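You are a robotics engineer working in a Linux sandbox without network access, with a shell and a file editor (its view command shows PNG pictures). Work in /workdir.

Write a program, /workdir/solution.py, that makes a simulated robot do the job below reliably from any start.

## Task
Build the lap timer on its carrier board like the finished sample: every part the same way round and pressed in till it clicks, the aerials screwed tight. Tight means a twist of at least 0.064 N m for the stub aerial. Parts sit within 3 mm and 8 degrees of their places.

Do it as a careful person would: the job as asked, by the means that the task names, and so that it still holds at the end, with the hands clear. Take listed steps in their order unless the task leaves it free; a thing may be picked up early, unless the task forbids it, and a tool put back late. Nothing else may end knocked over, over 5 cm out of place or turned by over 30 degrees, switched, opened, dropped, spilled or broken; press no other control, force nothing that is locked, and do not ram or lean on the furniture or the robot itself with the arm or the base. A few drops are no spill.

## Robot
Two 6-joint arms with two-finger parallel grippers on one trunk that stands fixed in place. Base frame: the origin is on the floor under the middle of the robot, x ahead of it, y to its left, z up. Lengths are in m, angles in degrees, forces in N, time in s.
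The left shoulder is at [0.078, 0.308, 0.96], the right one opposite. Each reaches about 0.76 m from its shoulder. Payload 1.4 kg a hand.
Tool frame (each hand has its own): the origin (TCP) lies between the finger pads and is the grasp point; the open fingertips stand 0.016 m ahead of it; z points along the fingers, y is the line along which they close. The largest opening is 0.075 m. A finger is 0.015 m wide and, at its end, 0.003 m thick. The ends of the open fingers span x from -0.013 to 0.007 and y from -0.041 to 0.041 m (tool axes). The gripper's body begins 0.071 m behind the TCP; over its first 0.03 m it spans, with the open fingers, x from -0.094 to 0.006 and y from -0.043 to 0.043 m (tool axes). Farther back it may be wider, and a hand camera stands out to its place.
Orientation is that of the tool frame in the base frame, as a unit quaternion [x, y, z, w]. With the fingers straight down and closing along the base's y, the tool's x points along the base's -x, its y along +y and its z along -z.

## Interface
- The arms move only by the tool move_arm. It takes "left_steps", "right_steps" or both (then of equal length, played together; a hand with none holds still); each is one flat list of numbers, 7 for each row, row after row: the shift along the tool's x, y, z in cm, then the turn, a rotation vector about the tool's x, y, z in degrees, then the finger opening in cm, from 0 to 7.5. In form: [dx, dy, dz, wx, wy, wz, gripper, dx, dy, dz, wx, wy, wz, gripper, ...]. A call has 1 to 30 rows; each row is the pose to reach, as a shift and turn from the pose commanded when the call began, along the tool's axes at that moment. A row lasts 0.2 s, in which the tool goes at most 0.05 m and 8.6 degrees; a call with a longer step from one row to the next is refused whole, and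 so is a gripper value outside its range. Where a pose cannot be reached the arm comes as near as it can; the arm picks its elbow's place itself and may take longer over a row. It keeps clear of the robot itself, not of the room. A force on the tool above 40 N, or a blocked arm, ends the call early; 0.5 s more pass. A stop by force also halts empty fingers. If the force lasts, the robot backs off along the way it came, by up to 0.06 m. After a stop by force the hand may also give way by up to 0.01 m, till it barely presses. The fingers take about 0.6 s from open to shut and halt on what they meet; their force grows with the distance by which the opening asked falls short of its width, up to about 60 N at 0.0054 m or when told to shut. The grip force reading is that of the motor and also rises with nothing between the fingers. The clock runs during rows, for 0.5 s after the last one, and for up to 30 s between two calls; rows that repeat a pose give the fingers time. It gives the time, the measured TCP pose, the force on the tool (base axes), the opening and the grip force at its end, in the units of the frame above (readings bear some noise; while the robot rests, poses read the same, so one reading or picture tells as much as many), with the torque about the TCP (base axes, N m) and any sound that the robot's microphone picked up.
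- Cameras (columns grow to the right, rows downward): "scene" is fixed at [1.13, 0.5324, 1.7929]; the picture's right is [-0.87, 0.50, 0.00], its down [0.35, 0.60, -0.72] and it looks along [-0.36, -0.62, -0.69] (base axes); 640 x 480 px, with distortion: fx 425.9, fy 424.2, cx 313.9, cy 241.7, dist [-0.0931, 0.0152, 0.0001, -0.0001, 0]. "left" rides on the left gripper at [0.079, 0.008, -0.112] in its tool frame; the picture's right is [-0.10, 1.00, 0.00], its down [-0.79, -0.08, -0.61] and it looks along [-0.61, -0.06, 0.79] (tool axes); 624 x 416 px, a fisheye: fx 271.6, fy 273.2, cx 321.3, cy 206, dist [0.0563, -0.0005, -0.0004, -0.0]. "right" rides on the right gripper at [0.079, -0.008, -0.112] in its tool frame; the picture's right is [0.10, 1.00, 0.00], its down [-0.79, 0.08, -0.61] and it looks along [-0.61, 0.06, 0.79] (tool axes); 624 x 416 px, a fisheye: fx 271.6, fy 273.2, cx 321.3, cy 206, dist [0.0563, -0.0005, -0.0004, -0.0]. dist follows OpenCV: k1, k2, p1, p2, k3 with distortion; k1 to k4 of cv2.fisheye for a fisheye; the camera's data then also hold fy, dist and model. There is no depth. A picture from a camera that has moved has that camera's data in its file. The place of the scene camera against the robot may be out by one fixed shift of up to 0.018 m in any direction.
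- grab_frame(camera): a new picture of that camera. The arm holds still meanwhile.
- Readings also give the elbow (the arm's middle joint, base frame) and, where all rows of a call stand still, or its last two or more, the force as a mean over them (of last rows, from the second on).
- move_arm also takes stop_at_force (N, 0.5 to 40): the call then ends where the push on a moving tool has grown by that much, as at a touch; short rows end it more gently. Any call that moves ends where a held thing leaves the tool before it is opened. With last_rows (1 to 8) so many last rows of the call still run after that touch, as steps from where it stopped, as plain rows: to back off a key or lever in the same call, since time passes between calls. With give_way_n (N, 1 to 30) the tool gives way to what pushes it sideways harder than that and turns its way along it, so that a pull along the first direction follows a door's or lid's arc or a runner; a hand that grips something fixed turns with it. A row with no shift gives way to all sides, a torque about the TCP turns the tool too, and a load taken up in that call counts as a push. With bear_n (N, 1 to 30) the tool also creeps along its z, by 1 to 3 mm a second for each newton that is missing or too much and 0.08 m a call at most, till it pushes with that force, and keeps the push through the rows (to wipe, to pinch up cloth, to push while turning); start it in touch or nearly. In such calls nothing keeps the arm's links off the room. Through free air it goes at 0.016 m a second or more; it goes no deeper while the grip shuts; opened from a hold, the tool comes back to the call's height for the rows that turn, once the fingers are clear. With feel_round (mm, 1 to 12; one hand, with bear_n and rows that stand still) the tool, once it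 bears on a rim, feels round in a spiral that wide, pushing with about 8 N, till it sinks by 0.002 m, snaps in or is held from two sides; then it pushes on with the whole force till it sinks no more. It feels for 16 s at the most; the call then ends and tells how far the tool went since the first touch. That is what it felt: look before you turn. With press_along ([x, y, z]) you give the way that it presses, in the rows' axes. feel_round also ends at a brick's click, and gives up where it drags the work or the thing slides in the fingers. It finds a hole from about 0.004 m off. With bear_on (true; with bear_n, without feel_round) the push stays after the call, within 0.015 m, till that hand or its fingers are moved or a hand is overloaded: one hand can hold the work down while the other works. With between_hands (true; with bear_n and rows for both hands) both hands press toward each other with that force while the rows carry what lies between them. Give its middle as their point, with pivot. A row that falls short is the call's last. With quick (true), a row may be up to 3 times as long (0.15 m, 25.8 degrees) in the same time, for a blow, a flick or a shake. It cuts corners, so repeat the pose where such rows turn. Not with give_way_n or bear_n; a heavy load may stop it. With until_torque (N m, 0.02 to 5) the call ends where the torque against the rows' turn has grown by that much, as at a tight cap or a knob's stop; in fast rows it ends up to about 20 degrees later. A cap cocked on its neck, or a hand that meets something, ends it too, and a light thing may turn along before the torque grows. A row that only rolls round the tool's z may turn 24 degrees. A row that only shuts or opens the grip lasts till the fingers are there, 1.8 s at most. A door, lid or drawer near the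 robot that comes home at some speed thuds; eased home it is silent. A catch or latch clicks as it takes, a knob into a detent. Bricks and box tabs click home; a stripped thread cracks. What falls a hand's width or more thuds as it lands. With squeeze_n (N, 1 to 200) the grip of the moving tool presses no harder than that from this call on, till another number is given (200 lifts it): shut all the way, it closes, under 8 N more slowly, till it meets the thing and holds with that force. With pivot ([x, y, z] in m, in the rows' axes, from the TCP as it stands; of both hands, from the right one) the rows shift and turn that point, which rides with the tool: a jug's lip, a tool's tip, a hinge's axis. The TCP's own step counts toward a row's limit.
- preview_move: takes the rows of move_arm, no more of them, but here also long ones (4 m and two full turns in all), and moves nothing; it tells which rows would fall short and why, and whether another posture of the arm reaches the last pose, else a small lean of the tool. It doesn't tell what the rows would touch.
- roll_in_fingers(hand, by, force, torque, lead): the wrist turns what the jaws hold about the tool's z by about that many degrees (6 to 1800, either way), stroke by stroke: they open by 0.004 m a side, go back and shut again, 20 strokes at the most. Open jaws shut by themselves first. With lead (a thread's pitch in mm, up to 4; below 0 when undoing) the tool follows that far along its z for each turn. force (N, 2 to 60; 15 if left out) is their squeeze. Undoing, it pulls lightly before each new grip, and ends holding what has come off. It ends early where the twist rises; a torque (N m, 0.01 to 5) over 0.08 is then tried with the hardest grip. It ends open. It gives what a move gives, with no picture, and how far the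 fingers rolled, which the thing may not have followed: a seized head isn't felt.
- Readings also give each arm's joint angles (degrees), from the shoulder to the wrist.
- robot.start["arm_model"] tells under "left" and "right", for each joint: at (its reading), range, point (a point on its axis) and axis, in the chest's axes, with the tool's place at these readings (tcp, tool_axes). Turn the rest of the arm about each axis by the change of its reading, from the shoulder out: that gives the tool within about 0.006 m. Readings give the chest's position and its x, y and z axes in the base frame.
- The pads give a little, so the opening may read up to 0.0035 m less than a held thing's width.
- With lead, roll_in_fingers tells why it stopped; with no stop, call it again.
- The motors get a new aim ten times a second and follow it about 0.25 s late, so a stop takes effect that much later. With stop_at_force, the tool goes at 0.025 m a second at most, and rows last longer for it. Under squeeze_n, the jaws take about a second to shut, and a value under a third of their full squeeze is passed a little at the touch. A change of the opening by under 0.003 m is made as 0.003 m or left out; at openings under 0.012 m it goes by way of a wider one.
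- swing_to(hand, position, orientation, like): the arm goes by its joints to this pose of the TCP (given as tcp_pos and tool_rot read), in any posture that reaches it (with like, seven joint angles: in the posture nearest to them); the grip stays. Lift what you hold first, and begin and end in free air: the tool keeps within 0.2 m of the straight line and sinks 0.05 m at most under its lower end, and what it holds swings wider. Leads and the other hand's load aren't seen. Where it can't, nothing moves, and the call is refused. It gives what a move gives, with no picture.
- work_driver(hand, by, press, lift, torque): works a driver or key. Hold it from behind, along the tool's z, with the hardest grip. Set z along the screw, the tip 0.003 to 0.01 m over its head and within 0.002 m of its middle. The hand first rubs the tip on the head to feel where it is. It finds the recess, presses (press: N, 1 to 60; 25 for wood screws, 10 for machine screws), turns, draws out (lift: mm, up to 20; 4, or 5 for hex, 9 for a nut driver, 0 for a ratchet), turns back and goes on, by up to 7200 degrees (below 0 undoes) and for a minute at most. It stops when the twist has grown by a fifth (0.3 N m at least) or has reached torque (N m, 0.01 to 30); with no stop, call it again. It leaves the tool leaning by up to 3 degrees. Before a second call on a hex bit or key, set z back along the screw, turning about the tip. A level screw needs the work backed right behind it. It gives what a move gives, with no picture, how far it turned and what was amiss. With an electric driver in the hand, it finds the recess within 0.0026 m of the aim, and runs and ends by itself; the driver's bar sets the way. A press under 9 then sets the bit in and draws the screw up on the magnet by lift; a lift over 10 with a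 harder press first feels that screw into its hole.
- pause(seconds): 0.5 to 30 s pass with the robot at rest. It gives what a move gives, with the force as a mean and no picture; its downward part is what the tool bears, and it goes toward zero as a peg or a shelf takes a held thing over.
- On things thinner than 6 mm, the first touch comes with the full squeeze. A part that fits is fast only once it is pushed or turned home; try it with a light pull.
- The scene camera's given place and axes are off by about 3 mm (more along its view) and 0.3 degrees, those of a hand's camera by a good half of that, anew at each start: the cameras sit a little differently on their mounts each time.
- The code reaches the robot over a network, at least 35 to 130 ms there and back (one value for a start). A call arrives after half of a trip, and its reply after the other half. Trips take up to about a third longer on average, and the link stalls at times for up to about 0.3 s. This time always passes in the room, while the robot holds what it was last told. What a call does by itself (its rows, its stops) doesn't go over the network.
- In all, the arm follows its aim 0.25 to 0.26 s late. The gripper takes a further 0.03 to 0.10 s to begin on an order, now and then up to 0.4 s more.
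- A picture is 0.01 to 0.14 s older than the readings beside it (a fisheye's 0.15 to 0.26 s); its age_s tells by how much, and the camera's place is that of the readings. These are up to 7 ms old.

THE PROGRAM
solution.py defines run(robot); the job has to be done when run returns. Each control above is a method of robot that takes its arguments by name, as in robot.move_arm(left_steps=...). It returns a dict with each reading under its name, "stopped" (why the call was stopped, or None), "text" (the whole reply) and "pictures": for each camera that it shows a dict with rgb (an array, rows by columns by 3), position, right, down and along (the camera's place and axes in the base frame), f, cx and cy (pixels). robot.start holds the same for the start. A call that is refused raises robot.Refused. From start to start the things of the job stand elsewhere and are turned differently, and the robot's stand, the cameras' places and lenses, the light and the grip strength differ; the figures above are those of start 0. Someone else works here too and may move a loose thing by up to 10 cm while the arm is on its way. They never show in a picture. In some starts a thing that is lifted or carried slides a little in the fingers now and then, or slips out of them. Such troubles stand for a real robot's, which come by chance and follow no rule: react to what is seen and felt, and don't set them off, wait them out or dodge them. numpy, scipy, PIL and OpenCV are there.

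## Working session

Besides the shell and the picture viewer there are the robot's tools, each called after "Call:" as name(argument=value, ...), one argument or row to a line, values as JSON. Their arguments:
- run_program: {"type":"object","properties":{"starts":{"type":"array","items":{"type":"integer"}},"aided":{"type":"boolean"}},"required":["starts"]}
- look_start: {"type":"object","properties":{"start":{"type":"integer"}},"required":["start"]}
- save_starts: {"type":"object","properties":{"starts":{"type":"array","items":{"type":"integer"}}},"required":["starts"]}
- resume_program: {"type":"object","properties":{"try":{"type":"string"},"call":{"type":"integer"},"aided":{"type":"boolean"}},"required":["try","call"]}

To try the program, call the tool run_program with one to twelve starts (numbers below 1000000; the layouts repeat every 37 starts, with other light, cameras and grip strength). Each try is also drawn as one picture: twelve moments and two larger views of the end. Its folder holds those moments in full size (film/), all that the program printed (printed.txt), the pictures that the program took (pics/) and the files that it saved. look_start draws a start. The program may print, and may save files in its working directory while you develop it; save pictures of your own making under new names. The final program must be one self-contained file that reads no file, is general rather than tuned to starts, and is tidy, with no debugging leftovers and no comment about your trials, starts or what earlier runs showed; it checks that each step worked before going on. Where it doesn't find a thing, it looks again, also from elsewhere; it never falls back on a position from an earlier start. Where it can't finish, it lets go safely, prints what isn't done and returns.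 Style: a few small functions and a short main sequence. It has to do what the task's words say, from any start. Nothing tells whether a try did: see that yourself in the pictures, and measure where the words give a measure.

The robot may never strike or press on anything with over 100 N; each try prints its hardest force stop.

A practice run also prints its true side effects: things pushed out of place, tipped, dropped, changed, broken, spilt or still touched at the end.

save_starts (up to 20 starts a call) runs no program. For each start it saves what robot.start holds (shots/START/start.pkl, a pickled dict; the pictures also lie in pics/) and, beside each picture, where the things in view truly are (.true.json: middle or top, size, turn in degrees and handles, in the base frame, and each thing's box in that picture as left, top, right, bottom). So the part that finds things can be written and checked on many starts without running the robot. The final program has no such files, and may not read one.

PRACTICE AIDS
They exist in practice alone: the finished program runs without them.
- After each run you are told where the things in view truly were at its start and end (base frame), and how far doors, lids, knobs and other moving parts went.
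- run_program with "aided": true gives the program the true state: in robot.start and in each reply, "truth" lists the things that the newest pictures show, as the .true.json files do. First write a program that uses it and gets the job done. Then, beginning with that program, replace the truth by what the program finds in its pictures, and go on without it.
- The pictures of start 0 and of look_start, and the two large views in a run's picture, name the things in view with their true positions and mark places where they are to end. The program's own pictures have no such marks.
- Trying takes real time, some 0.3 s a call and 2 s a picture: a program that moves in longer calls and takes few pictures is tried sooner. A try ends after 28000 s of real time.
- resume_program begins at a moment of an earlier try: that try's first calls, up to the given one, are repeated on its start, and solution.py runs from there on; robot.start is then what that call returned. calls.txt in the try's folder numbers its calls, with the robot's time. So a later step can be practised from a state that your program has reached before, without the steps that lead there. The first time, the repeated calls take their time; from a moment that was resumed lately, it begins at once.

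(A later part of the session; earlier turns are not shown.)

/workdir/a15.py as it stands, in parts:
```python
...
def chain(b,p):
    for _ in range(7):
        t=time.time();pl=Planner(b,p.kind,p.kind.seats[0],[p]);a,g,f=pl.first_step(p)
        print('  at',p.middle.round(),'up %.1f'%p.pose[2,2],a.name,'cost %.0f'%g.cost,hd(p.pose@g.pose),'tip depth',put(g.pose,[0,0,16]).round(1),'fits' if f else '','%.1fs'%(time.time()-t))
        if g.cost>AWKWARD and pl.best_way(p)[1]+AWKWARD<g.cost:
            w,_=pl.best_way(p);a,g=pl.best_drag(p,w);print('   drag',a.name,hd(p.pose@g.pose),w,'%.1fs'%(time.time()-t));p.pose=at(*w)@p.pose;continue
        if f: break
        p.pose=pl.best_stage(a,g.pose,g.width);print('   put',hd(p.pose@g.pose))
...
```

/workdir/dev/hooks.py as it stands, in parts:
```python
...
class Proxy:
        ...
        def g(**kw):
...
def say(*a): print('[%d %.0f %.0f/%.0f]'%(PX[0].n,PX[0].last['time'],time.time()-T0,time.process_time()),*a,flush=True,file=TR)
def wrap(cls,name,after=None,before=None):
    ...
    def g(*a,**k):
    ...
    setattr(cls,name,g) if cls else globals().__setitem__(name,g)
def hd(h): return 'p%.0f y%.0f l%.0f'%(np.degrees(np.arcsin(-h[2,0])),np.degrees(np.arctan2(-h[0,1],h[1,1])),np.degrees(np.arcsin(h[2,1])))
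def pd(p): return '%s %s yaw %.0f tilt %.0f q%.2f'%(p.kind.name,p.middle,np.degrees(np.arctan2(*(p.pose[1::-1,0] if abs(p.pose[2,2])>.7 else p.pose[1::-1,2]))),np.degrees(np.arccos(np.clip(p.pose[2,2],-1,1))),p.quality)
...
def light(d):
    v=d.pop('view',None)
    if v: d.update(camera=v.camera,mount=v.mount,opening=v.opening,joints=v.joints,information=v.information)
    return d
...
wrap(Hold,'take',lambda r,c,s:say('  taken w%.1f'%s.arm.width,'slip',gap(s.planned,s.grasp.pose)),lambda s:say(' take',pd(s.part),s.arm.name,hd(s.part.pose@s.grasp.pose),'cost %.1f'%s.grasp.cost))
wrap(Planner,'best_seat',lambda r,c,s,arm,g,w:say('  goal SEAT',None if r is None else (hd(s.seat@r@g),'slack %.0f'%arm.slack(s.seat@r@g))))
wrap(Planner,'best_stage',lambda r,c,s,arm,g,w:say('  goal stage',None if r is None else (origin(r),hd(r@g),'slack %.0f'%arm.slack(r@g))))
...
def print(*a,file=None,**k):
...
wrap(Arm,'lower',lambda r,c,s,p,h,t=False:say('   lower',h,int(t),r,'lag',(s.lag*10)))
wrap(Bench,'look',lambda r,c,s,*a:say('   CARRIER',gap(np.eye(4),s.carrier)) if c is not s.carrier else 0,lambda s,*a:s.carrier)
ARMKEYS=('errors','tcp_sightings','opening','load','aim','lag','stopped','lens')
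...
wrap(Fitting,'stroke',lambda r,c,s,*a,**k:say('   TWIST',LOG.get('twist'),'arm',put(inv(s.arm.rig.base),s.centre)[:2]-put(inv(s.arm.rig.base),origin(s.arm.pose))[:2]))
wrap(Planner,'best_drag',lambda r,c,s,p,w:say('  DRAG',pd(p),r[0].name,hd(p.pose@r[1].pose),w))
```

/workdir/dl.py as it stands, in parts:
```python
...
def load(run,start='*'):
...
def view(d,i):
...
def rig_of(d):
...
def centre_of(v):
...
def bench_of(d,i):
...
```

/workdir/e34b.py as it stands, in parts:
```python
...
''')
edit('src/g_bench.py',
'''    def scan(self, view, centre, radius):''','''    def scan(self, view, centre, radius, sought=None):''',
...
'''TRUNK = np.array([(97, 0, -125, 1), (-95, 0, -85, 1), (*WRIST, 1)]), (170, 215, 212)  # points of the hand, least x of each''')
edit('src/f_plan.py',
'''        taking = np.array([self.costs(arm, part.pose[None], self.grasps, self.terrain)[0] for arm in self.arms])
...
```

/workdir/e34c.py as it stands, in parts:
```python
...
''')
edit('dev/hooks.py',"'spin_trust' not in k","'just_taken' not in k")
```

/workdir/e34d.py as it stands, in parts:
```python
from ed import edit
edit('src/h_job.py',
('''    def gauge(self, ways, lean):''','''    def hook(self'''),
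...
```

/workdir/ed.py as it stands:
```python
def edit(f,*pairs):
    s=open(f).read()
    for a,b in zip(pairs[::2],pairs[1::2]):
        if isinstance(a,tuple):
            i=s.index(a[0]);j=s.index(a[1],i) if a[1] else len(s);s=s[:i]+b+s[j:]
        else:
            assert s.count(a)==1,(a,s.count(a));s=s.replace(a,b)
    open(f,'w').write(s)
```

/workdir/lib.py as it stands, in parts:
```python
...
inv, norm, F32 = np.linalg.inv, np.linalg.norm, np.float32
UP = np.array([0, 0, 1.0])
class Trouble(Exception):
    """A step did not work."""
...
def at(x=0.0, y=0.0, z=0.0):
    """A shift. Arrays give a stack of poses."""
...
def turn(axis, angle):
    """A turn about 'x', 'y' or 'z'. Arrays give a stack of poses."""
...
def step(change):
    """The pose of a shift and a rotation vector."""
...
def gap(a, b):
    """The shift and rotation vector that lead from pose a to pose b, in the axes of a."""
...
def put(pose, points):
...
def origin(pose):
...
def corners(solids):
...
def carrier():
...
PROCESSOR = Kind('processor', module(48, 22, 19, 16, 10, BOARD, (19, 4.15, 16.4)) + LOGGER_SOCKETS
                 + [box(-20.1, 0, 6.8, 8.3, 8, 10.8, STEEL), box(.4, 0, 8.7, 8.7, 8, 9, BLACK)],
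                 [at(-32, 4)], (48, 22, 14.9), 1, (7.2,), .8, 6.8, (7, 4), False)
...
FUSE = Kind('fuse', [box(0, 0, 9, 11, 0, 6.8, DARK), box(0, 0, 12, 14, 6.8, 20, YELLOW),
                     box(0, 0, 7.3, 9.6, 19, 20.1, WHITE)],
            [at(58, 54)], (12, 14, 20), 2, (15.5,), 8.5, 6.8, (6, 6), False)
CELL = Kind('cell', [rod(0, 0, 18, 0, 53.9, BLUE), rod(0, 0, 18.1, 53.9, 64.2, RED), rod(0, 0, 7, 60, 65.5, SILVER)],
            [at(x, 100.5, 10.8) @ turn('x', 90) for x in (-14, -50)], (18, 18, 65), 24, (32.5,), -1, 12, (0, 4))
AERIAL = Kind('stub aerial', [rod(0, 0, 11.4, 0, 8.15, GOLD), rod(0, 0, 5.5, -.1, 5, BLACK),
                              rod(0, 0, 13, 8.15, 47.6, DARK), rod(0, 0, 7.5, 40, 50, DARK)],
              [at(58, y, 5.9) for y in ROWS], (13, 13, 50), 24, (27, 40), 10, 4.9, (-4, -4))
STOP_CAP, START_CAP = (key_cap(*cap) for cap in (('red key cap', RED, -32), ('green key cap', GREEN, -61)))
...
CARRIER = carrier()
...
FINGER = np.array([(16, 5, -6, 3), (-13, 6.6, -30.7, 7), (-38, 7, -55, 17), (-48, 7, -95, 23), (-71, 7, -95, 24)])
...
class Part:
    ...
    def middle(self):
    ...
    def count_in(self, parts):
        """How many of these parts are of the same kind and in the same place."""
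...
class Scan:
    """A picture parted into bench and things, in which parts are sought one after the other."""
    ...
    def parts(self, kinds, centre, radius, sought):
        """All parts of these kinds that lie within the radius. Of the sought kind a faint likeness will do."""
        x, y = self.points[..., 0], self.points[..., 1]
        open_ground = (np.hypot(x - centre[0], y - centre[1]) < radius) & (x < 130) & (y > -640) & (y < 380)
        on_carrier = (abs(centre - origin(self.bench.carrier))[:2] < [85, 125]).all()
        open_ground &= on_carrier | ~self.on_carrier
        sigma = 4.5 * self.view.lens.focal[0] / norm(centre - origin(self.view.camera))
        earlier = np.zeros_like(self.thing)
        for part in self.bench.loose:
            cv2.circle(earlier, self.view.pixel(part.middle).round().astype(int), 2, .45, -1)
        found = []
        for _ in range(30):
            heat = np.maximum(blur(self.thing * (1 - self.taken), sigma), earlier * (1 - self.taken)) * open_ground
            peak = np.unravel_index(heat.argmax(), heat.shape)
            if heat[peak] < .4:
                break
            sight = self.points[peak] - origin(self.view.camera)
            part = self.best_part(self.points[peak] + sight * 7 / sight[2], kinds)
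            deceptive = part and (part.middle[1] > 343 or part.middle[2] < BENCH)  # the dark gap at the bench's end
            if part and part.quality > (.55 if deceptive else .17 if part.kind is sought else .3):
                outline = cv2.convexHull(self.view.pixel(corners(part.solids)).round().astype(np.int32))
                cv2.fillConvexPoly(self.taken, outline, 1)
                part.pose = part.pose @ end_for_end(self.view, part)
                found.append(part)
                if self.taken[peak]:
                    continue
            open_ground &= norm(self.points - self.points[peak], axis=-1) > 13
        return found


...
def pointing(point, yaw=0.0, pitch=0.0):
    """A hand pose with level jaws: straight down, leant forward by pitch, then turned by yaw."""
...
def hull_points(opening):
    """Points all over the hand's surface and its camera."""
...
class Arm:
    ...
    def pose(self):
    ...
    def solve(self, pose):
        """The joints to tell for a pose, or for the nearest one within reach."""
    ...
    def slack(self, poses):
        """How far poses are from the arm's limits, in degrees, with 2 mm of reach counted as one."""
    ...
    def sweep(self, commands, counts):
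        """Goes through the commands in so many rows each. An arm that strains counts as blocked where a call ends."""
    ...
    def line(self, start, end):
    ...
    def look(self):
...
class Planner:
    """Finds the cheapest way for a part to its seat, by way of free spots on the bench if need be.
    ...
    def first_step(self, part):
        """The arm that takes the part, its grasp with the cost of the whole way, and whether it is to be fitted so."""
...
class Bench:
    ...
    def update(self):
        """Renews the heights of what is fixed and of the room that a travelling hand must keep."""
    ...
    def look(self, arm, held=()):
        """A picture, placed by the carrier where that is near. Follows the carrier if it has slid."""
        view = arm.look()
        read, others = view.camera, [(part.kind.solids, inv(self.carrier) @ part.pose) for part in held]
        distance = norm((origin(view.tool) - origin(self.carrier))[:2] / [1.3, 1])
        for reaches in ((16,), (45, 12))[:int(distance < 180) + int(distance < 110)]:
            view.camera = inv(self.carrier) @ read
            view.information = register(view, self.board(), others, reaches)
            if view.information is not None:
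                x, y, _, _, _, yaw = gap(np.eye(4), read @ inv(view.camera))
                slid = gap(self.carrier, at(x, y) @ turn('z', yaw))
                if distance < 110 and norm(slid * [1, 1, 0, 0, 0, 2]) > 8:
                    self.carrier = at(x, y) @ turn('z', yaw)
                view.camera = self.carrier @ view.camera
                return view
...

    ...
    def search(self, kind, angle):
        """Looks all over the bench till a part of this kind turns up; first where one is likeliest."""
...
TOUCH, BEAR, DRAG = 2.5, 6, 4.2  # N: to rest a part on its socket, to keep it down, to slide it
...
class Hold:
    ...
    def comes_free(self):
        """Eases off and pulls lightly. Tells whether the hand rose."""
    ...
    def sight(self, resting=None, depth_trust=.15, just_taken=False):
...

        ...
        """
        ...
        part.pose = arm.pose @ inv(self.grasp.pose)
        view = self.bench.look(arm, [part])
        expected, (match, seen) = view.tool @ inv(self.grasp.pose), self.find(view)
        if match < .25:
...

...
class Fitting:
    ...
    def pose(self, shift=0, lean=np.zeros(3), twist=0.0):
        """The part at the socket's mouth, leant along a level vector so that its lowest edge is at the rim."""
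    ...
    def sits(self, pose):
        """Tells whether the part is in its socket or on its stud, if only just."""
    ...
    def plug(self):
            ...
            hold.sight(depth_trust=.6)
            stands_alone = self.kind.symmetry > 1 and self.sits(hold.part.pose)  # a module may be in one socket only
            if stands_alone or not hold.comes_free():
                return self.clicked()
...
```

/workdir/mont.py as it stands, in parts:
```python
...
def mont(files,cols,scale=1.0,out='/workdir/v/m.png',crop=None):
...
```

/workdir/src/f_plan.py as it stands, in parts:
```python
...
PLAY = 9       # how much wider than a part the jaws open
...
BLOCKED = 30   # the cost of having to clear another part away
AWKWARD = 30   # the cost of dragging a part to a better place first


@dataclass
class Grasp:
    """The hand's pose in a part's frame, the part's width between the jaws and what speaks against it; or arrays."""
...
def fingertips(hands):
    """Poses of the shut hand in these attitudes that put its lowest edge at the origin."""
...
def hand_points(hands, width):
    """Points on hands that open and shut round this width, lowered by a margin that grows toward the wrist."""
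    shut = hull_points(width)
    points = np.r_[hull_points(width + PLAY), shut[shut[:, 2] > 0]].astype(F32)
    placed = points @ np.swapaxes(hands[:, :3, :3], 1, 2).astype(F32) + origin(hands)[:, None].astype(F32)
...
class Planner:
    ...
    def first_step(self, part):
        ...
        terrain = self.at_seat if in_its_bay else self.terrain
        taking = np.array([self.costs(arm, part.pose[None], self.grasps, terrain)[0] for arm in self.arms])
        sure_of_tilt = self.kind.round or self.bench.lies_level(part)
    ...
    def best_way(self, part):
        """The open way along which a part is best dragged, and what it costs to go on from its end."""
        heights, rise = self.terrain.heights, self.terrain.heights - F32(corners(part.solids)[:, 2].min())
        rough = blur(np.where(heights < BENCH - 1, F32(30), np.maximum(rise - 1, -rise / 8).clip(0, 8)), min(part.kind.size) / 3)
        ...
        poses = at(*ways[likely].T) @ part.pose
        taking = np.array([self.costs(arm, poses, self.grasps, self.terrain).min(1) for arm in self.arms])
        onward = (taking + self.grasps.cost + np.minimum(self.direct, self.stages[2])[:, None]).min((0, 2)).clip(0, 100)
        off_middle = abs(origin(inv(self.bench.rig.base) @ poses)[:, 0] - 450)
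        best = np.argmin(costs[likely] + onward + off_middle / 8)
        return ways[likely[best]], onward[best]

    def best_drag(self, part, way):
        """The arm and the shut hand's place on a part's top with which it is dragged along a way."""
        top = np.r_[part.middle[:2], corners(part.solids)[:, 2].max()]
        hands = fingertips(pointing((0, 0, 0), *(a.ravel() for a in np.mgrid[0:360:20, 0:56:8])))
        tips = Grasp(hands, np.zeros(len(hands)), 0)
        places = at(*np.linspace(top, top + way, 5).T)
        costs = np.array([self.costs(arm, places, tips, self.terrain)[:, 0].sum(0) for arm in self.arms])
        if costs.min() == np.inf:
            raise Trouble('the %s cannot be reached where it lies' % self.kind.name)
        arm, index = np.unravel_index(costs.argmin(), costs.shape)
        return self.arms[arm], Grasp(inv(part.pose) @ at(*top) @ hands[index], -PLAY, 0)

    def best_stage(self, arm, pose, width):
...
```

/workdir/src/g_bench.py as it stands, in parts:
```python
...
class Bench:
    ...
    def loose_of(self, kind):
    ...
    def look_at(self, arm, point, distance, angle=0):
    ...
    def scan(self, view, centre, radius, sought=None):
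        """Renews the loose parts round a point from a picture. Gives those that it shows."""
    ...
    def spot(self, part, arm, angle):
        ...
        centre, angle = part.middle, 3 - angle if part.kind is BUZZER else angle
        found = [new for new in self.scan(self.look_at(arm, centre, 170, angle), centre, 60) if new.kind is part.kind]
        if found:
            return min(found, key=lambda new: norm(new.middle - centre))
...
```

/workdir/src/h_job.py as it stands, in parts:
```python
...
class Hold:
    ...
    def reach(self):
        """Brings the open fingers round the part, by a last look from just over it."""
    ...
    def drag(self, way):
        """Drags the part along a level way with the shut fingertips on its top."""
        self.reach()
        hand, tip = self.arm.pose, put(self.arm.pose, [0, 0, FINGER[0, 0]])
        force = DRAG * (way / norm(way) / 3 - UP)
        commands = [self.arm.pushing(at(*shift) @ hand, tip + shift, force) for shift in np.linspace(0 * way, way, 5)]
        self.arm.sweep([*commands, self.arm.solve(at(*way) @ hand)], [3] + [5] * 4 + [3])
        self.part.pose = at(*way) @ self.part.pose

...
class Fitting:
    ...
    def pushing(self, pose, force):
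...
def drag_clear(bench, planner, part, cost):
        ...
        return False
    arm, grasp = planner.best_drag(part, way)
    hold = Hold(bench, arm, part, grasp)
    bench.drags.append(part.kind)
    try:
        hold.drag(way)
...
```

View /workdir/v/m.png

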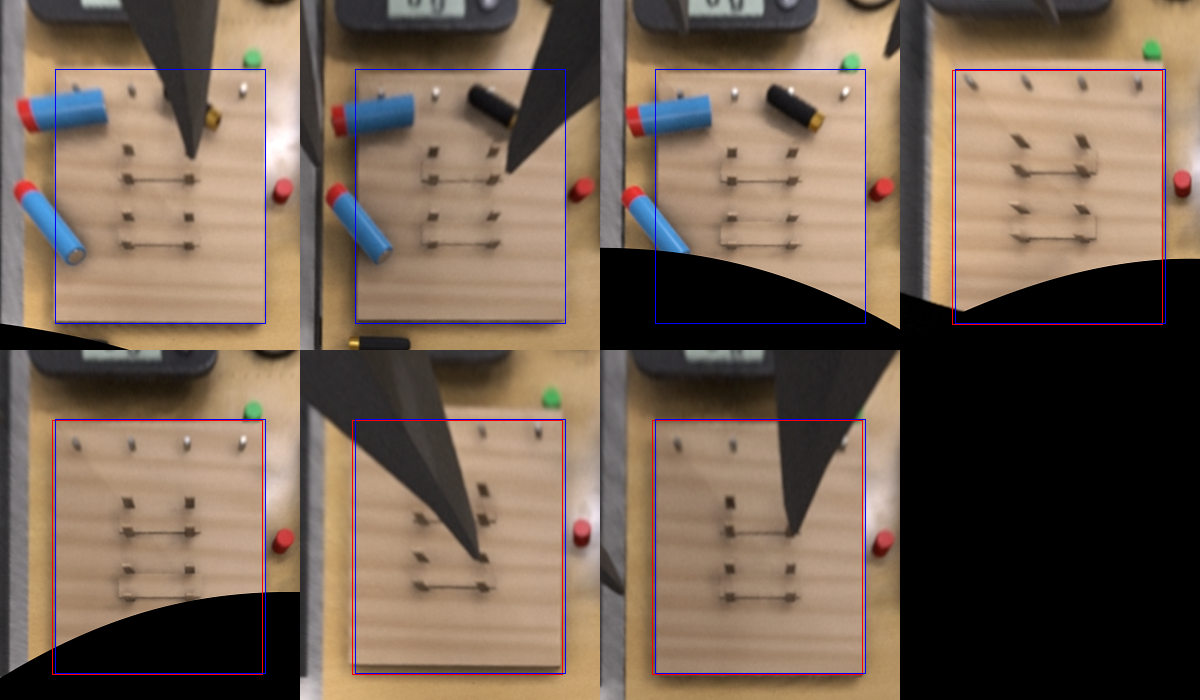

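```bash
cd /workdir; export OMP_NUM_THREADS=1 OPENBLAS_NUM_THREADS=1; cat > y3.py <<'E'
from dl import *
from PIL import Image,ImageDraw
ims=[]
for st in (713,719,723,727,728,725,720,738,718,734,715,737):
    d=load(34,st);im=np.full((200,420,3),255,np.uint8);cv2.line(im,(0,100),(420,100),(200,200,200));R=[]
    for k in (-20,-10,10,20): cv2.line(im,(0,100-4*k),(420,100-4*k),(235,235,235))
    for i,v in enumerate(d['views']):
        if v['information'] is None or v['n']<42: continue
        C=d['views'][min(i+1,len(d['views'])-1)]['carrier'];raw=gap(np.eye(4),v['cam0']@inv(v['camera'])@C);dist=norm((origin(v['cam0']@inv(v['mount']))-origin(C))[:2]/[1.3,1])
        if dist<110:
            x=int(v['n']/4);cv2.circle(im,(x,int(100-4*raw[0])),1,(0,0,255) if v['arm']=='right' else (0,140,255),-1);cv2.circle(im,(x,int(100-4*raw[1])),1,(255,0,0) if v['arm']=='right' else (255,200,0),-1);cv2.circle(im,(x,int(100-4*origin(C)[0])),0,(0,0,0),-1)
    cv2.putText(im,str(st),(2,12),0,.45,(0,0,0),1);ims.append(im)
mont(ims,3)
E
timeout 100 python y3.py
```

```text
(no output)
```

View /workdir/v/m.png

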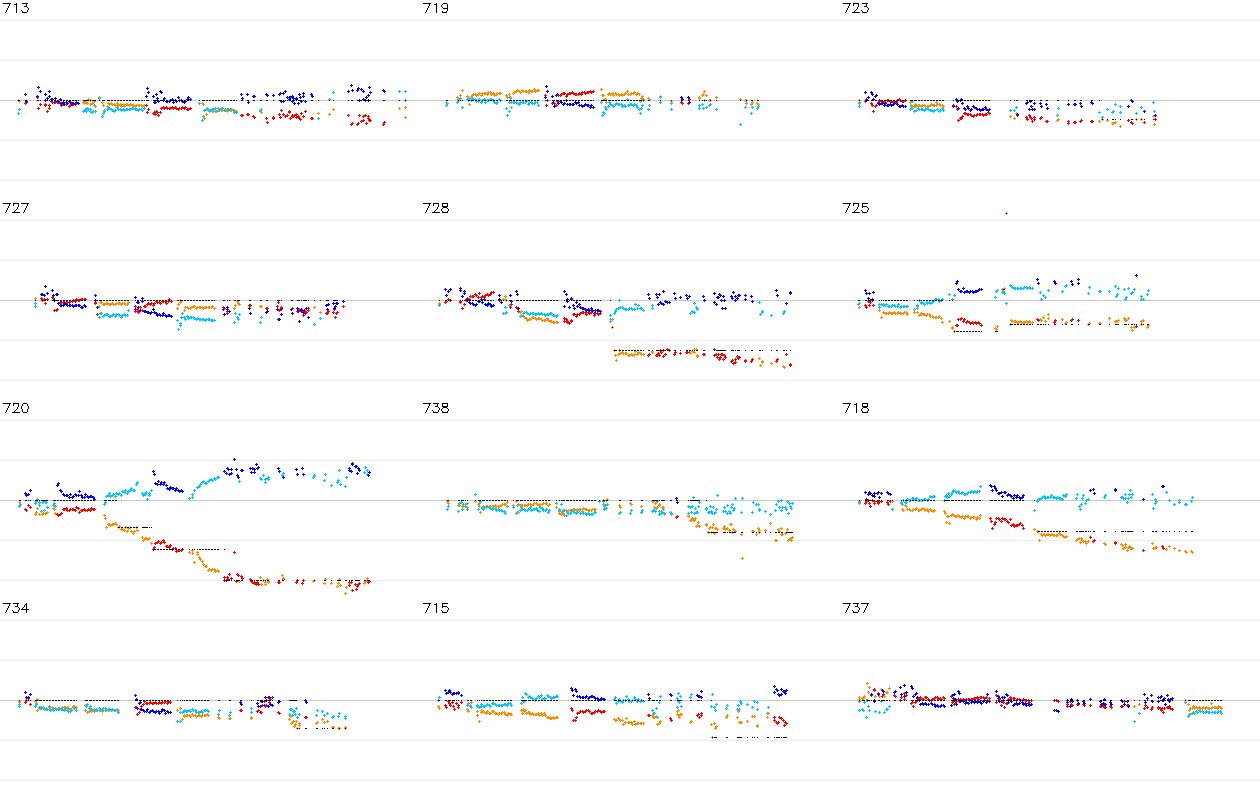

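```bash
cd /workdir; export OMP_NUM_THREADS=1 OPENBLAS_NUM_THREADS=1; python - <<'E'
from ed import edit
edit('src/g_bench.py',"""                slid = gap(self.carrier, at(x, y) @ turn('z', yaw))
                if distance < 110 and norm(slid * [1, 1, 0, 0, 0, 2]) > 8:
                    self.carrier = at(x, y) @ turn('z', yaw)
""","""                slid = gap(self.carrier, at(x, y) @ turn('z', yaw))
                trust = 1 if norm(slid * [1, 1, 0, 0, 0, 2]) > 8 else .25 * bool(self.fitted)
                self.carrier = self.carrier @ step(slid * trust * (distance < 110))
""")
edit('src/h_job.py',"""        view = self.bench.look(arm, [part])
        expected, (match""","""        carrier, view = self.bench.carrier, self.bench.look(arm, [part])
        self.drift = self.drift @ carrier @ inv(self.bench.carrier)
        expected, (match""",
"""            stands_alone = self.kind.symmetry > 1 and self.sits(hold.part.pose)  # a module may be in one socket only
            if stands_alone or not hold.comes_free():""",
"""            stands_alone = may_rock and self.kind.symmetry > 1 and self.sits(hold.part.pose)  # a module has two sockets
            if stands_alone or not any(hold.comes_free() for _ in range(2)):""")
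edit('dev/hooks.py',"wrap(Bench,'look',lambda r,c,s,*a:say('   CARRIER',gap(np.eye(4),s.carrier)) if c is not s.carrier else 0","wrap(Bench,'look',lambda r,c,s,*a:say('   CARRIER',gap(np.eye(4),s.carrier)) if norm(gap(c,s.carrier))>1.5 else 0")
E
python build.py; python - <<'E'
import re,glob
R=[]
for f in sorted(glob.glob('runs/03[034]_*/trace.txt')):
    L=[l for l in open(f) if 'locate' not in l and 'lower' not in l]
    for i,l in enumerate(L):
        m=re.search(r' take (.*?) \[.*tilt (\d+).* p(-?\d+) y(-?\d+) l(-?\d+) cost (\S+)',l)
        if m and abs(int(m[5]))>=18:
            nxt=next(x for x in L[i+1:]+['TROUBLE'] if 'taken' in x or 'TROUBLE' in x);R.append((abs(int(m[5])),m[1][:6],m[2],float(m[6]),'taken' in nxt))
for r in sorted(R): print(r,end=' ')
E
cat > y4.py <<'E'
from dl import *
d=load(34,738);b=bench_of(d,144);b.rig=rig_of(d);b.loose=[];b.update()
for y in (356,358,360):
    p=Part(AERIAL,at(-96,y,-26.5)@turn('y',90)@at(z=-AERIAL.size[2]/2));P=Planner(b,AERIAL,AERIAL.seats[3],[p]);a,g,f=P.first_step(p);h=p.pose@g.pose
    print(y,a.name,g.cost,g.width,f,'pitch',np.degrees(np.arcsin(-h[2,0])),'yaw',np.degrees(np.arctan2(-h[0,1],h[1,1])),'lean',np.degrees(np.arcsin(h[2,1])),origin(h))
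import lib,inspect
src=inspect.getsource(lib.Scan.parts).replace('.55 if deceptive','.1 if deceptive');import textwrap;exec(textwrap.dedent(src),vars(lib));Scan.parts=lib.parts
for st,ids in ((738,(17,144,146)),(713,(265,267,334,336)),(720,(230,))):
    d=load(34,st)
    for i in ids:
        b=bench_of(d,i);b.loose=[];v=view(d,i);v.information=d['views'][i]['information']
        print(st,i,[(p.middle,round(p.quality,2)) for p in Scan(b,v).parts([AERIAL],centre_of(v),125,AERIAL) if p.middle[1]>335])
E
timeout 150 python y4.py
```

```text
(18, 'menu k', '30', 15.2, False) (18, 'power ', '34', 23.3, True) (21, 'fuse', '74', 85.6, False) (25, 'cell', '100', 63.7, False) (29, 'stub a', '87', 22.5, True) (30, 'stub a', '90', 20.1, True) (32, 'stub a', '89', 89.6, False) (37, 'stub a', '93', 80.6, False) (39, 'stub a', '92', 50.9, False) (39, 'stub a', '93', 88.4, False) (40, 'stub a', '87', 95.2, False) 356 right inf 13 True pitch 90.0 yaw -0.0 lean 0.0 [-108.8  356.   -26.5]
358 right inf 13 True pitch 90.0 yaw -0.0 lean 0.0 [-108.8  358.   -26.5]
360 left 66.04498654603958 50 False pitch 14.999999999999973 yaw 90.0 lean -6.897165012776183e-15 [-96.   356.17 -12.2 ]
738 17 []
738 144 [(array([-98.96, 360.26, -25.52]), 0.22), (array([-35.  , 356.49, -25.61]), 0.12), (array([ 21.61, 355.9 , -25.61]), 0.15)]
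738 146 []
713 265 []
713 267 []
713 334 []
713 336 []
720 230 [(array([-145.92,  359.41,  -25.65]), 0.31), (array([-84.44, 359.46, -25.58]), 0.31), (array([-31.56, 359.23, -25.74]), 0.3), (array([ 24.22, 359.12, -25.65]), 0.28)]
```

```bash
cd /workdir; export OMP_NUM_THREADS=1 OPENBLAS_NUM_THREADS=1; python - <<'E'
import re,glob,numpy as np
np.set_printoptions(precision=0,suppress=True)
num=lambda s:np.array(s.split(),float)
for f in sorted(glob.glob('runs/03[034]_*/trace.txt')):
    L=[l for l in open(f) if 'locate' not in l and 'lower' not in l]
    for i,l in enumerate(L):
        m=re.search(r'^\[(\d+).* DRAG (.*?) \[(.*?)\] yaw (-?\d+) tilt (\d+) \S+ (\w+) p(-?\d+) y(-?\d+) l\S+ \[(.*?)\]',l)
        if m:
            p,w=num(m[3])[:2],num(m[9])[:2];got=None
            for x in L[i+1:i+14]:
                c=[num(k)[:2] for k in re.findall(re.escape(m[2])+r' \[(.*?)\] yaw',x)] if ' scan ' in x else []
                c=[k for k in c if np.linalg.norm(k-p-w/2)<110]
                if c: got=min(c,key=lambda k:np.linalg.norm(k-p-w/2))-p;break
            a=np.radians(int(m[4]));print(f[5:17],m[1],m[2][:8],'at',p,'tilt',m[5],'along %.1f'%abs(w@[np.cos(a),np.sin(a)]/np.linalg.norm(w)),'p',m[7],'y',m[8],'way',w,'got',got)
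E
```

```text
030_start562 1071 display at [ -3. -39.] tilt 10 along 0.1 p 40 y -60 way [ 0. 65.] got [-12. -25.]
030_start562 1093 display at [-15. -64.] tilt 2 along 0.4 p 32 y 40 way [-19.  -7.] got [-2. -2.]
030_start562 1105 display at [-17. -66.] tilt 82 along 0.2 p 32 y 40 way [-19.   7.] got [1. 2.]
030_start562 1116 display at [-16. -64.] tilt 83 along 0.3 p 32 y 40 way [-38.  14.] got [-2. -1.]
030_start562 1125 display at [-18. -66.] tilt 74 along 0.3 p 32 y 40 way [-19.   7.] got [2. 1.]
030_start562 1136 display at [-17. -65.] tilt 79 along 0.3 p 32 y 40 way [-38.  14.] got [-3. -1.]
030_start566 961 display at [  51. -166.] tilt 1 along 1.0 p 48 y 20 way [-39.   7.] got [-13.   4.]
030_start567 1217 display at [-22. -45.] tilt 1 along 1.0 p 32 y -60 way [-40.   0.] got [-0. -1.]
030_start567 1233 display at [-22. -46.] tilt 2 along 1.0 p 32 y -60 way [-40.   0.] got [ 2. -1.]
030_start567 1243 display at [-20. -46.] tilt 2 along 1.0 p 32 y -60 way [-40.   0.] got [0. 0.]
030_start567 1261 display at [-20. -46.] tilt 2 along 1.0 p 32 y -60 way [-40.   0.] got [-1. -0.]
030_start569 125 buzzer at [-108. -394.] tilt 0 along 0.3 p 0 y 60 way [-17.  10.] got [ 0. -1.]
030_start569 136 buzzer at [-107. -394.] tilt 0 along 0.8 p 0 y 60 way [-17. -10.] got [-13.  -3.]
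030_start569 146 buzzer at [-120. -397.] tilt 90 along 0.5 p 0 y 40 way [-10.  17.] got [-0. 10.]
030_start569 156 buzzer at [-121. -388.] tilt 90 along 0.7 p 0 y 40 way [ -7. -19.] got [-4. -5.]
030_start569 166 buzzer at [-125. -393.] tilt 0 along 0.3 p 0 y 20 way [ -4. -20.] got [ 4. -2.]
030_start569 177 buzzer at [-121. -395.] tilt 90 along 0.5 p 0 y 40 way [ -7. -19.] got [-4. -4.]
030_start569 188 buzzer at [-125. -399.] tilt 0 along 0.0 p 0 y 20 way [-4. 20.] got [ 5. -7.]
030_start569 198 buzzer at [-120. -406.] tilt 90 along 0.3 p 0 y 40 way [-10.  17.] got [-2.  4.]
030_start569 208 buzzer at [-122. -401.] tilt 90 along 0.1 p 0 y 40 way [-7. 19.] got [ 0. -9.]
030_start569 218 buzzer at [-121. -410.] tilt 0 along 0.0 p 0 y 40 way [-7. 19.] got [2. 2.]
030_start569 229 buzzer at [-119. -408.] tilt 90 along 0.1 p 0 y 40 way [-10.  17.] got [-2.  2.]
030_start569 239 buzzer at [-121. -406.] tilt 90 along 0.1 p 0 y 40 way [-7. 19.] got [ 2. -6.]
030_start569 250 buzzer at [-118. -411.] tilt 90 along 0.1 p 0 y 40 way [-10.  17.] got [2. 0.]
030_start569 1186 video re at [  57. -152.] tilt 0 along 0.5 p 48 y 20 way [-20.   4.] got [ 3. -2.]
030_start569 1196 video re at [  59. -154.] tilt 0 along 0.6 p 48 y 20 way [-20.   0.] got [ 6. -1.]
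030_start569 1212 video re at [  65. -156.] tilt 0 along 0.5 p 48 y 20 way [-20.   0.] got [ 7. -1.]
030_start569 1222 video re at [  72. -157.] tilt 0 along 0.4 p 48 y 20 way [-20.   0.] got [ 7. -2.]
030_start569 1232 video re at [  79. -159.] tilt 0 along 0.4 p 48 y 20 way [-20.   0.] got [1. 0.]
030_start569 1245 video re at [  80. -158.] tilt 0 along 0.4 p 48 y 20 way [-20.   0.] got None
030_start571 1332 cell at [ 87. 123.] tilt 89 along 0.9 p 48 y -20 way [-39.   7.] got [-3.  1.]
030_start571 1355 cell at [ 80. 122.] tilt 90 along 0.9 p 40 y -20 way [-39.   7.] got [-17.  -5.]
030_start571 1365 cell at [ 64. 118.] tilt 90 along 0.8 p 40 y -20 way [-17.  10.] got [-10.  -6.]
030_start571 1385 cell at [ 61. 115.] tilt 100 along 1.0 p 40 y -40 way [-38.  14.] got [-42.   6.]
030_start571 1395 cell at [ 19. 121.] tilt 99 along 0.9 p 32 y -40 way [-17.  10.] got [-10.   6.]
030_start572 701 stub aer at [18. 50.] tilt 15 along 1.0 p 32 y -20 way [-39.  -7.] got [40. 26.]
030_start572 724 stub aer at [58. 76.] tilt 0 along 0.8 p 40 y -40 way [-15.  13.] got None
030_start577 249 stub aer at [ 59. -32.] tilt 1 along 1.0 p 32 y -40 way [-64.  11.] got [1. 3.]
030_start577 272 stub aer at [ 60. -30.] tilt 3 along 0.9 p 32 y -40 way [-64. -11.] got [ 58. -34.]
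030_start577 482 stub aer at [-145.  327.] tilt 65 along 0.7 p 0 y 120 way [17. 10.] got None
030_start577 523 stub aer at [ 81. 155.] tilt 90 along 0.2 p 32 y -40 way [ 10. -17.] got [-0.  0.]
030_start577 536 stub aer at [ 81. 155.] tilt 90 along 0.2 p 32 y -40 way [ 10. -17.] got [-0. -1.]
030_start577 545 stub aer at [ 81. 154.] tilt 89 along 0.8 p 24 y -20 way [ -4. -20.] got [ 0. -3.]
030_start577 554 stub aer at [ 81. 151.] tilt 90 along 0.8 p 24 y -20 way [ -4. -20.] got [ 2. -4.]
030_start577 563 stub aer at [ 83. 147.] tilt 90 along 0.9 p 24 y -20 way [-10. -17.] got [ 0. -4.]
030_start577 585 stub aer at [ 77. 150.] tilt 89 along 0.5 p 24 y -20 way [  4. -20.] got [ 0. -2.]
030_start577 594 stub aer at [ 77. 147.] tilt 89 along 0.5 p 24 y -20 way [  4. -20.] got [ 0. -2.]
030_start577 612 stub aer at [ 72. 150.] tilt 90 along 0.1 p 32 y -40 way [ 20. -35.] got [ 1. -3.]
030_start577 621 stub aer at [ 74. 147.] tilt 90 along 0.2 p 24 y -20 way [  7. -19.] got [-0. -2.]
030_start577 639 stub aer at [ 67. 142.] tilt 90 along 1.0 p 24 y -20 way [-17. -10.] got [  5. -10.]
030_start577 648 stub aer at [ 73. 132.] tilt 90 along 0.8 p 24 y -20 way [-40.   0.] got [0. 0.]
030_start579 481 stub aer at [57. 24.] tilt 4 along 0.8 p 48 y -40 way [-15. -13.] got None
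030_start579 757 stub aer at [63. 19.] tilt 1 along 1.0 p 48 y -20 way [-40.   0.] got None
030_start581 875 display at [  -0. -165.] tilt 22 along 0.7 p 24 y 0 way [-4. 20.] got [ 8. -8.]
033_start637 573 stub aer at [-20. 123.] tilt 91 along 0.9 p 0 y 80 way [-39.   7.] got [-5.  4.]
033_start639 1243 menu kno at [-21. 130.] tilt 90 along 0.8 p 24 y -20 way [-89. -16.] got None
033_start643 188 buzzer at [ 40. -68.] tilt 91 along 0.6 p 48 y 20 way [-90.   0.] got [ 6. -2.]
033_start643 505 stub aer at [-104.   68.] tilt 90 along 0.1 p 16 y -20 way [-20.  -4.] got [-3. -2.]
033_start643 843 buzzer at [ 43. -78.] tilt 50 along 0.6 p 48 y 20 way [-38.  14.] got [-6. -2.]
033_start643 868 buzzer at [ 37. -80.] tilt 93 along 0.9 p 48 y 20 way [-31.  26.] got None
033_start645 45 fuse at [  -1. -195.] tilt 90 along 0.6 p 32 y 20 way [ 7. 19.] got [0. 9.]
033_start645 56 fuse at [  -1. -186.] tilt 90 along 0.9 p 32 y 0 way [ 14. -38.] got None
033_start645 1292 power mo at [ -0. -94.] tilt 4 along 0.5 p 40 y 40 way [-32.  56.] got [-4. 24.]
033_start645 1302 power mo at [ -4. -70.] tilt 93 along 0.1 p 40 y -40 way [-39.  -7.] got [2. 2.]
033_start645 1348 power mo at [-21. -73.] tilt 0 along 1.0 p 40 y 40 way [-15.  13.] got [ 2. -0.]
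033_start645 1369 power mo at [-22. -73.] tilt 91 along 0.5 p 40 y 60 way [-20.   0.] got None
033_start649 540 stub aer at [-49. 134.] tilt 91 along 0.7 p 16 y -20 way [-85. -31.] got [-1. -3.]
033_start649 565 stub aer at [-50. 131.] tilt 90 along 0.8 p 24 y 40 way [-64. -11.] got [-6. -2.]
033_start649 761 stub aer at [103. 174.] tilt 90 along 0.7 p 48 y -0 way [-10. -17.] got [  4. -11.]
033_start649 775 stub aer at [106. 162.] tilt 88 along 0.4 p 48 y 0 way [-15. -13.] got [-3. 12.]
033_start649 787 stub aer at [103. 174.] tilt 91 along 0.0 p 48 y -0 way [-19.  -7.] got None
033_start651 660 stub aer at [50. 80.] tilt 1 along 1.0 p 32 y -60 way [-40.   0.] got [ 4. -0.]
033_start651 694 stub aer at [71. 86.] tilt 0 along 0.5 p 32 y 20 way [13. 15.] got [-19. -12.]
033_start651 704 stub aer at [53. 75.] tilt 0 along 0.9 p 32 y 20 way [-35. -20.] got [-1.  5.]
033_start651 1059 green ke at [ -6. 125.] tilt 179 along 1.0 p 8 y 80 way [-65.   0.] got [-59.  -2.]
033_start651 1436 stub aer at [75. 89.] tilt 98 along 0.8 p 32 y -60 way [-11.  64.] got [ 1. 28.]
033_start651 1474 stub aer at [ 90. 108.] tilt 117 along 0.4 p 40 y -60 way [-4. 20.] got [-49.  16.]
033_start651 1530 stub aer at [ 72. 112.] tilt 88 along 0.2 p 32 y -60 way [10. 17.] got None
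033_start654 612 stub aer at [-86. 141.] tilt 90 along 1.0 p 0 y 60 way [-61. -22.] got [-7. -8.]
033_start654 870 video re at [ 34. -22.] tilt 0 along 0.7 p 48 y -40 way [-31.  26.] got [ 1. 12.]
033_start654 899 video re at [36. -8.] tilt 28 along 1.0 p 48 y 20 way [31. 26.] got None
033_start654 1093 video re at [43.  6.] tilt 0 along 0.8 p 48 y 40 way [-39.   7.] got [-4. -2.]
033_start654 1108 video re at [40.  4.] tilt 92 along 0.2 p 48 y -40 way [-89. -16.] got None
034_start713 1620 menu kno at [-47.  28.] tilt 40 along 1.0 p 32 y -40 way [-90.   0.] got None
034_start715 1367 red key  at [ 73. 163.] tilt 0 along 0.6 p 40 y -0 way [ 7. 19.] got [ 8. 17.]
034_start718 1180 processo at [  30. -164.] tilt 1 along 1.0 p 32 y 20 way [-15.  13.] got None
034_start719 45 fuse at [  -2. -194.] tilt 90 along 0.9 p 32 y -0 way [  7. -19.] got [-2. 21.]
034_start719 1218 cell at [ 71. 142.] tilt 89 along 0.5 p 48 y -20 way [ 17. -10.] got [6. 3.]
034_start719 1257 cell at [ 54. 143.] tilt 91 along 0.9 p 48 y -40 way [ 35. -20.] got [6. 5.]
034_start720 953 video re at [ 21. -16.] tilt 0 along 0.7 p 48 y -20 way [-35.  20.] got None
034_start723 619 stub aer at [113. 172.] tilt 93 along 0.1 p 48 y 0 way [-19.  -7.] got [-7. -2.]
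034_start725 1054 green ke at [ -4. 123.] tilt 179 along 0.6 p 8 y 80 way [-15.  13.] got [-15.   8.]
034_start728 1379 cell at [ -7. 195.] tilt 99 along 0.6 p 24 y 0 way [-58. -69.] got [-11.  -4.]
034_start737 138 fuse at [26. 61.] tilt 90 along 0.9 p 48 y -40 way [-19.   7.] got [ 4. -1.]
034_start737 153 fuse at [29. 59.] tilt 90 along 1.0 p 48 y -40 way [-19.   7.] got [ 0. -0.]
034_start737 164 fuse at [30. 59.] tilt 90 along 0.6 p 48 y 40 way [-13. -15.] got [0. 2.]
034_start737 175 fuse at [30. 62.] tilt 90 along 1.0 p 48 y -40 way [-20.   4.] got [ 8. -1.]
034_start737 773 stub aer at [ 64. 211.] tilt 90 along 0.8 p 40 y -20 way [-50. -42.] got [-10.   4.]
034_start737 797 stub aer at [ 86. 215.] tilt 90 along 1.0 p 48 y -40 way [ -0. -40.] got [ 1. -5.]
034_start737 805 stub aer at [ 87. 210.] tilt 90 along 1.0 p 48 y -40 way [ -7. -39.] got [-16. -23.]
034_start737 819 stub aer at [ 71. 187.] tilt 92 along 0.9 p 48 y -0 way [ 14. -38.] got [8. 1.]
034_start737 833 stub aer at [ 78. 188.] tilt 90 along 0.9 p 48 y 0 way [  7. -39.] got None
034_start737 1347 stub aer at [ 80. 178.] tilt 90 along 1.0 p 48 y -0 way [ -4. -20.] got [11. -3.]
```

```bash
cd /workdir; export OMP_NUM_THREADS=1 OPENBLAS_NUM_THREADS=1; python - <<'E'
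from ed import edit
edit('src/f_plan.py','''        """The arm and the shut hand's place on a part's top with which it is dragged along a way."""
        top = np.r_[part.middle[:2], corners(part.solids)[:, 2].max()]
        hands = fingertips(pointing((0, 0, 0), *(a.ravel() for a in np.mgrid[0:360:20, 0:56:8])))
        tips = Grasp(hands, np.zeros(len(hands)), 0)
        places = at(*np.linspace(top, top + way, 5).T)
        costs = np.array([self.costs(arm, places, tips, self.terrain)[:, 0].sum(0) for arm in self.arms])
        if costs.min() == np.inf:
            raise Trouble('the %s cannot be reached where it lies' % self.kind.name)
        arm, index = np.unravel_index(costs.argmin(), costs.shape)
        return self.arms[arm], Grasp(inv(part.pose) @ at(*top) @ hands[index], -PLAY, 0)
''','''        """The arm and the shut hand's place for dragging a part along a way: behind it or, failing that, on its top."""
        ahead, points = way / norm(way), corners(part.solids)
        top, depths = np.r_[part.middle[:2], points[:, 2].max()], np.ptp(points[:, 2]) * np.array([.7, .4])
        hands = fingertips(pointing((0, 0, 0), *(a.ravel() for a in np.mgrid[0:360:20, 0:60:8])))
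        rear, overhang = ((top - points) @ ahead).max() + RUN_IN, (hands[:, :3, 2] @ ahead / hands[:, 2, 2]).clip(0)
        rakes = [at(*np.outer(-ahead, rear + .7 * depth * overhang)) @ at(z=-depth) @ hands for depth in depths]
        tips = Grasp(np.concatenate([*rakes, hands]), np.full(3 * len(hands), -PLAY), np.repeat([0, 20, 150], len(hands)))
        places = at(*np.linspace(top, top + way, 5).T)
        costs = np.array([self.costs(arm, places, tips, self.terrain)[:, 0].sum(0) + tips.cost for arm in self.arms])
        arm, index = np.unravel_index(costs.argmin(), costs.shape)
        return self.arms[arm], Grasp(inv(part.pose) @ at(*top) @ tips.pose[index], -PLAY, costs.min())
''','''        """The open way along which a part is best dragged, and what it costs to go on from its end."""
''','''        """The open way along which a part is best dragged, and what it costs to go on from its end."""
''','''        best = np.argmin(costs[likely] + onward + off_middle / 8)
        return ways[likely[best]], onward[best]
''','''        totals = costs[likely] + onward + off_middle / 8
        best = min(totals.argsort()[:8], key=lambda i: totals[i] + self.best_drag(part, ways[likely[i]])[1].cost / 3)
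        return ways[likely[best]], onward[best]
''',"""        taking = np.array([self.costs(arm, poses, self.grasps, self.terrain).min(1) for arm in self.arms])
""","""        taking = np.array([self.costs(arm, poses, self.grasps, self.terrain, .52).min(1) for arm in self.arms])
""","""self.costs(arm, part.pose[None], self.grasps, terrain)[0]""","""self.costs(arm, part.pose[None], self.grasps, terrain, .52)[0]""",
"""AWKWARD = 30   # the cost of dragging a part to a better place first
""","""AWKWARD = 30   # the cost of dragging a part to a better place first
RUN_IN = 6     # how far behind a part the fingertips start to drag it
""","""    shut = hull_points(width)
""","""    shut = hull_points(max(width, 0))
""")
edit('src/h_job.py','''        """Drags the part along a level way with the shut fingertips on its top."""
        self.reach()
        hand, tip = self.arm.pose, put(self.arm.pose, [0, 0, FINGER[0, 0]])
        force = DRAG * (way / norm(way) / 3 - UP)
        commands = [self.arm.pushing(at(*shift) @ hand, tip + shift, force) for shift in np.linspace(0 * way, way, 5)]
        self.arm.sweep([*commands, self.arm.solve(at(*way) @ hand)], [3] + [5] * 4 + [3])
''','''        """Drags the part along a level way with the shut fingertips."""
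        self.reach()
        hand, tip, ahead = self.arm.pose, put(self.arm.pose, [0, 0, FINGER[0, 0]]), way / norm(way)
        shifts = np.linspace(0 * way, way + RUN_IN * ahead, 5)
        commands = [self.arm.pushing(at(*shift) @ hand, tip + shift, 1.5 * (ahead - UP)) for shift in shifts]
        self.arm.sweep([*commands, self.arm.solve(at(*shifts[-1]) @ hand)], [3] + [5] * 4 + [3])
''','''    arm, grasp = planner.best_drag(part, way)
''','''    arm, grasp = planner.best_drag(part, way)
    if grasp.cost == np.inf:
        raise Trouble('the %s cannot be reached where it lies' % part.kind.name)
''')
edit('src/g_bench.py',"""        found = [new for new in self.scan(self.look_at(arm, centre, 170, angle), centre, 60) if new.kind is part.kind]
""","""        sought = part.kind if part.count_in(self.missed) and len(self.loose_of(part.kind)) == 1 else None
        found = [new for new in self.scan(self.look_at(arm, centre, 170, angle), centre, 60, sought) if new.kind is part.kind]
""")
edit('dev/hooks.py',"wrap(Planner,'best_drag',lambda r,c,s,p,w:say('  DRAG',pd(p),r[0].name,hd(p.pose@r[1].pose),w))","wrap(Hold,'drag',None,lambda s,w:say('  DRAG',pd(s.part),s.arm.name,hd(s.part.pose@s.grasp.pose),w,'tip',put(s.part.pose@s.grasp.pose,[0,0,16])-s.part.middle,'cost %.0f'%s.grasp.cost))")
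E
python build.py; cat > y5.py <<'E'
from dl import *
import time,re
def hd(h): return 'p%.0f y%.0f l%.0f'%(np.degrees(np.arcsin(-h[2,0])),np.degrees(np.arctan2(-h[0,1],h[1,1])),np.degrees(np.arcsin(h[2,1])))
for st,n,kind,P in ((723,608,AERIAL,(103,168)),(723,619,AERIAL,(113,172)),(719,45,FUSE,(-2,-194)),(719,1218,CELL,(71,142)),(737,773,AERIAL,(64,211)),(737,797,AERIAL,(86,215)),(718,1180,PROCESSOR,(30,-164)),(715,1367,STOP_CAP,(73,163)),(728,1379,CELL,(-7,195))):
    d=load(34,st);i=next(i for i,v in enumerate(d['views']) if v['n']>n);b=bench_of(d,i);b.rig=rig_of(d);b.update()
    p=min(b.loose_of(kind),key=lambda p:norm(p.middle[:2]-P));t=time.process_time();pl=Planner(b,kind,b.carrier@kind.seats[-1],[p]);a,g,f=pl.first_step(p);t1=time.process_time()
    w,on=pl.best_way(p);t2=time.process_time();a,r=pl.best_drag(p,w);h=p.pose@r.pose
    print(st,kind.name,p.middle,'cost %.0f'%g.cost,'way',w,'onward %.0f'%on,a.name,hd(h),'tip',put(h,[0,0,16])-p.middle,'c %.0f'%r.cost,'slack %.0f'%a.slack(h),'cpu %.1f %.1f'%(t1-t,t2-t1))
E
timeout 200 python y5.py
```

```text
723 stub aerial [103.62 167.54  -3.58] cost inf way [-18.79   6.84   0.  ] onward 82 left p48 y0 l-0 tip [ 3.35  0.   11.06] c 162 slack 6 cpu 1.8 2.0
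723 stub aerial [112.68 172.39  -6.92] cost inf way [-19.7   -3.47   0.  ] onward 100 left p48 y0 l-0 tip [ 3.35 -0.   11.03] c 170 slack 2 cpu 1.6 1.8
719 fuse [  -1.63 -194.24   -4.71] cost 95 way [ 6.95 39.39  0.  ] onward 32 right p32 y20 l-0 tip [  1.24 -14.1   -0.15] c 5 slack 25 cpu 2.3 0.4
719 cell [ 71.41 142.52  -2.29] cost inf way [18.79  6.84  0.  ] onward 13 left p40 y0 l-0 tip [-33.34 -13.53  -0.46] c 7 slack 30 cpu 0.8 2.0
737 stub aerial [ 64.21 210.87   4.66] cost 56 way [-49.79 -41.78   0.  ] onward 19 left p40 y-20 l0 tip [27.74 18.94  0.62] c 16 slack 2 cpu 1.4 3.0
737 stub aerial [ 86.22 215.13  -5.51] cost inf way [ -0. -40.   0.] onward 24 left p48 y-40 l0 tip [ 2.56 29.03  4.99] c 61 slack 10 cpu 1.3 2.2
718 processor [  29.91 -163.79   -3.97] cost inf way [15.32 12.86  0.  ] onward 16 right p32 y20 l0 tip [-10.84 -10.99  -0.41] c 4 slack 25 cpu 3.4 0.3
715 red key cap [ 73.2  163.09  -6.09] cost 54 way [  3.47 -19.7    0.  ] onward 4 left p40 y-0 l-0 tip [ 1.49 13.26  4.28] c 40 slack 24 cpu 1.7 2.4
728 cell [ -6.58 195.42   7.31] cost 36 way [-68.94 -57.85   0.  ] onward 2 left p24 y-20 l0 tip [34.18 23.52 -3.53] c 5 slack 9 cpu 0.4 3.1
```

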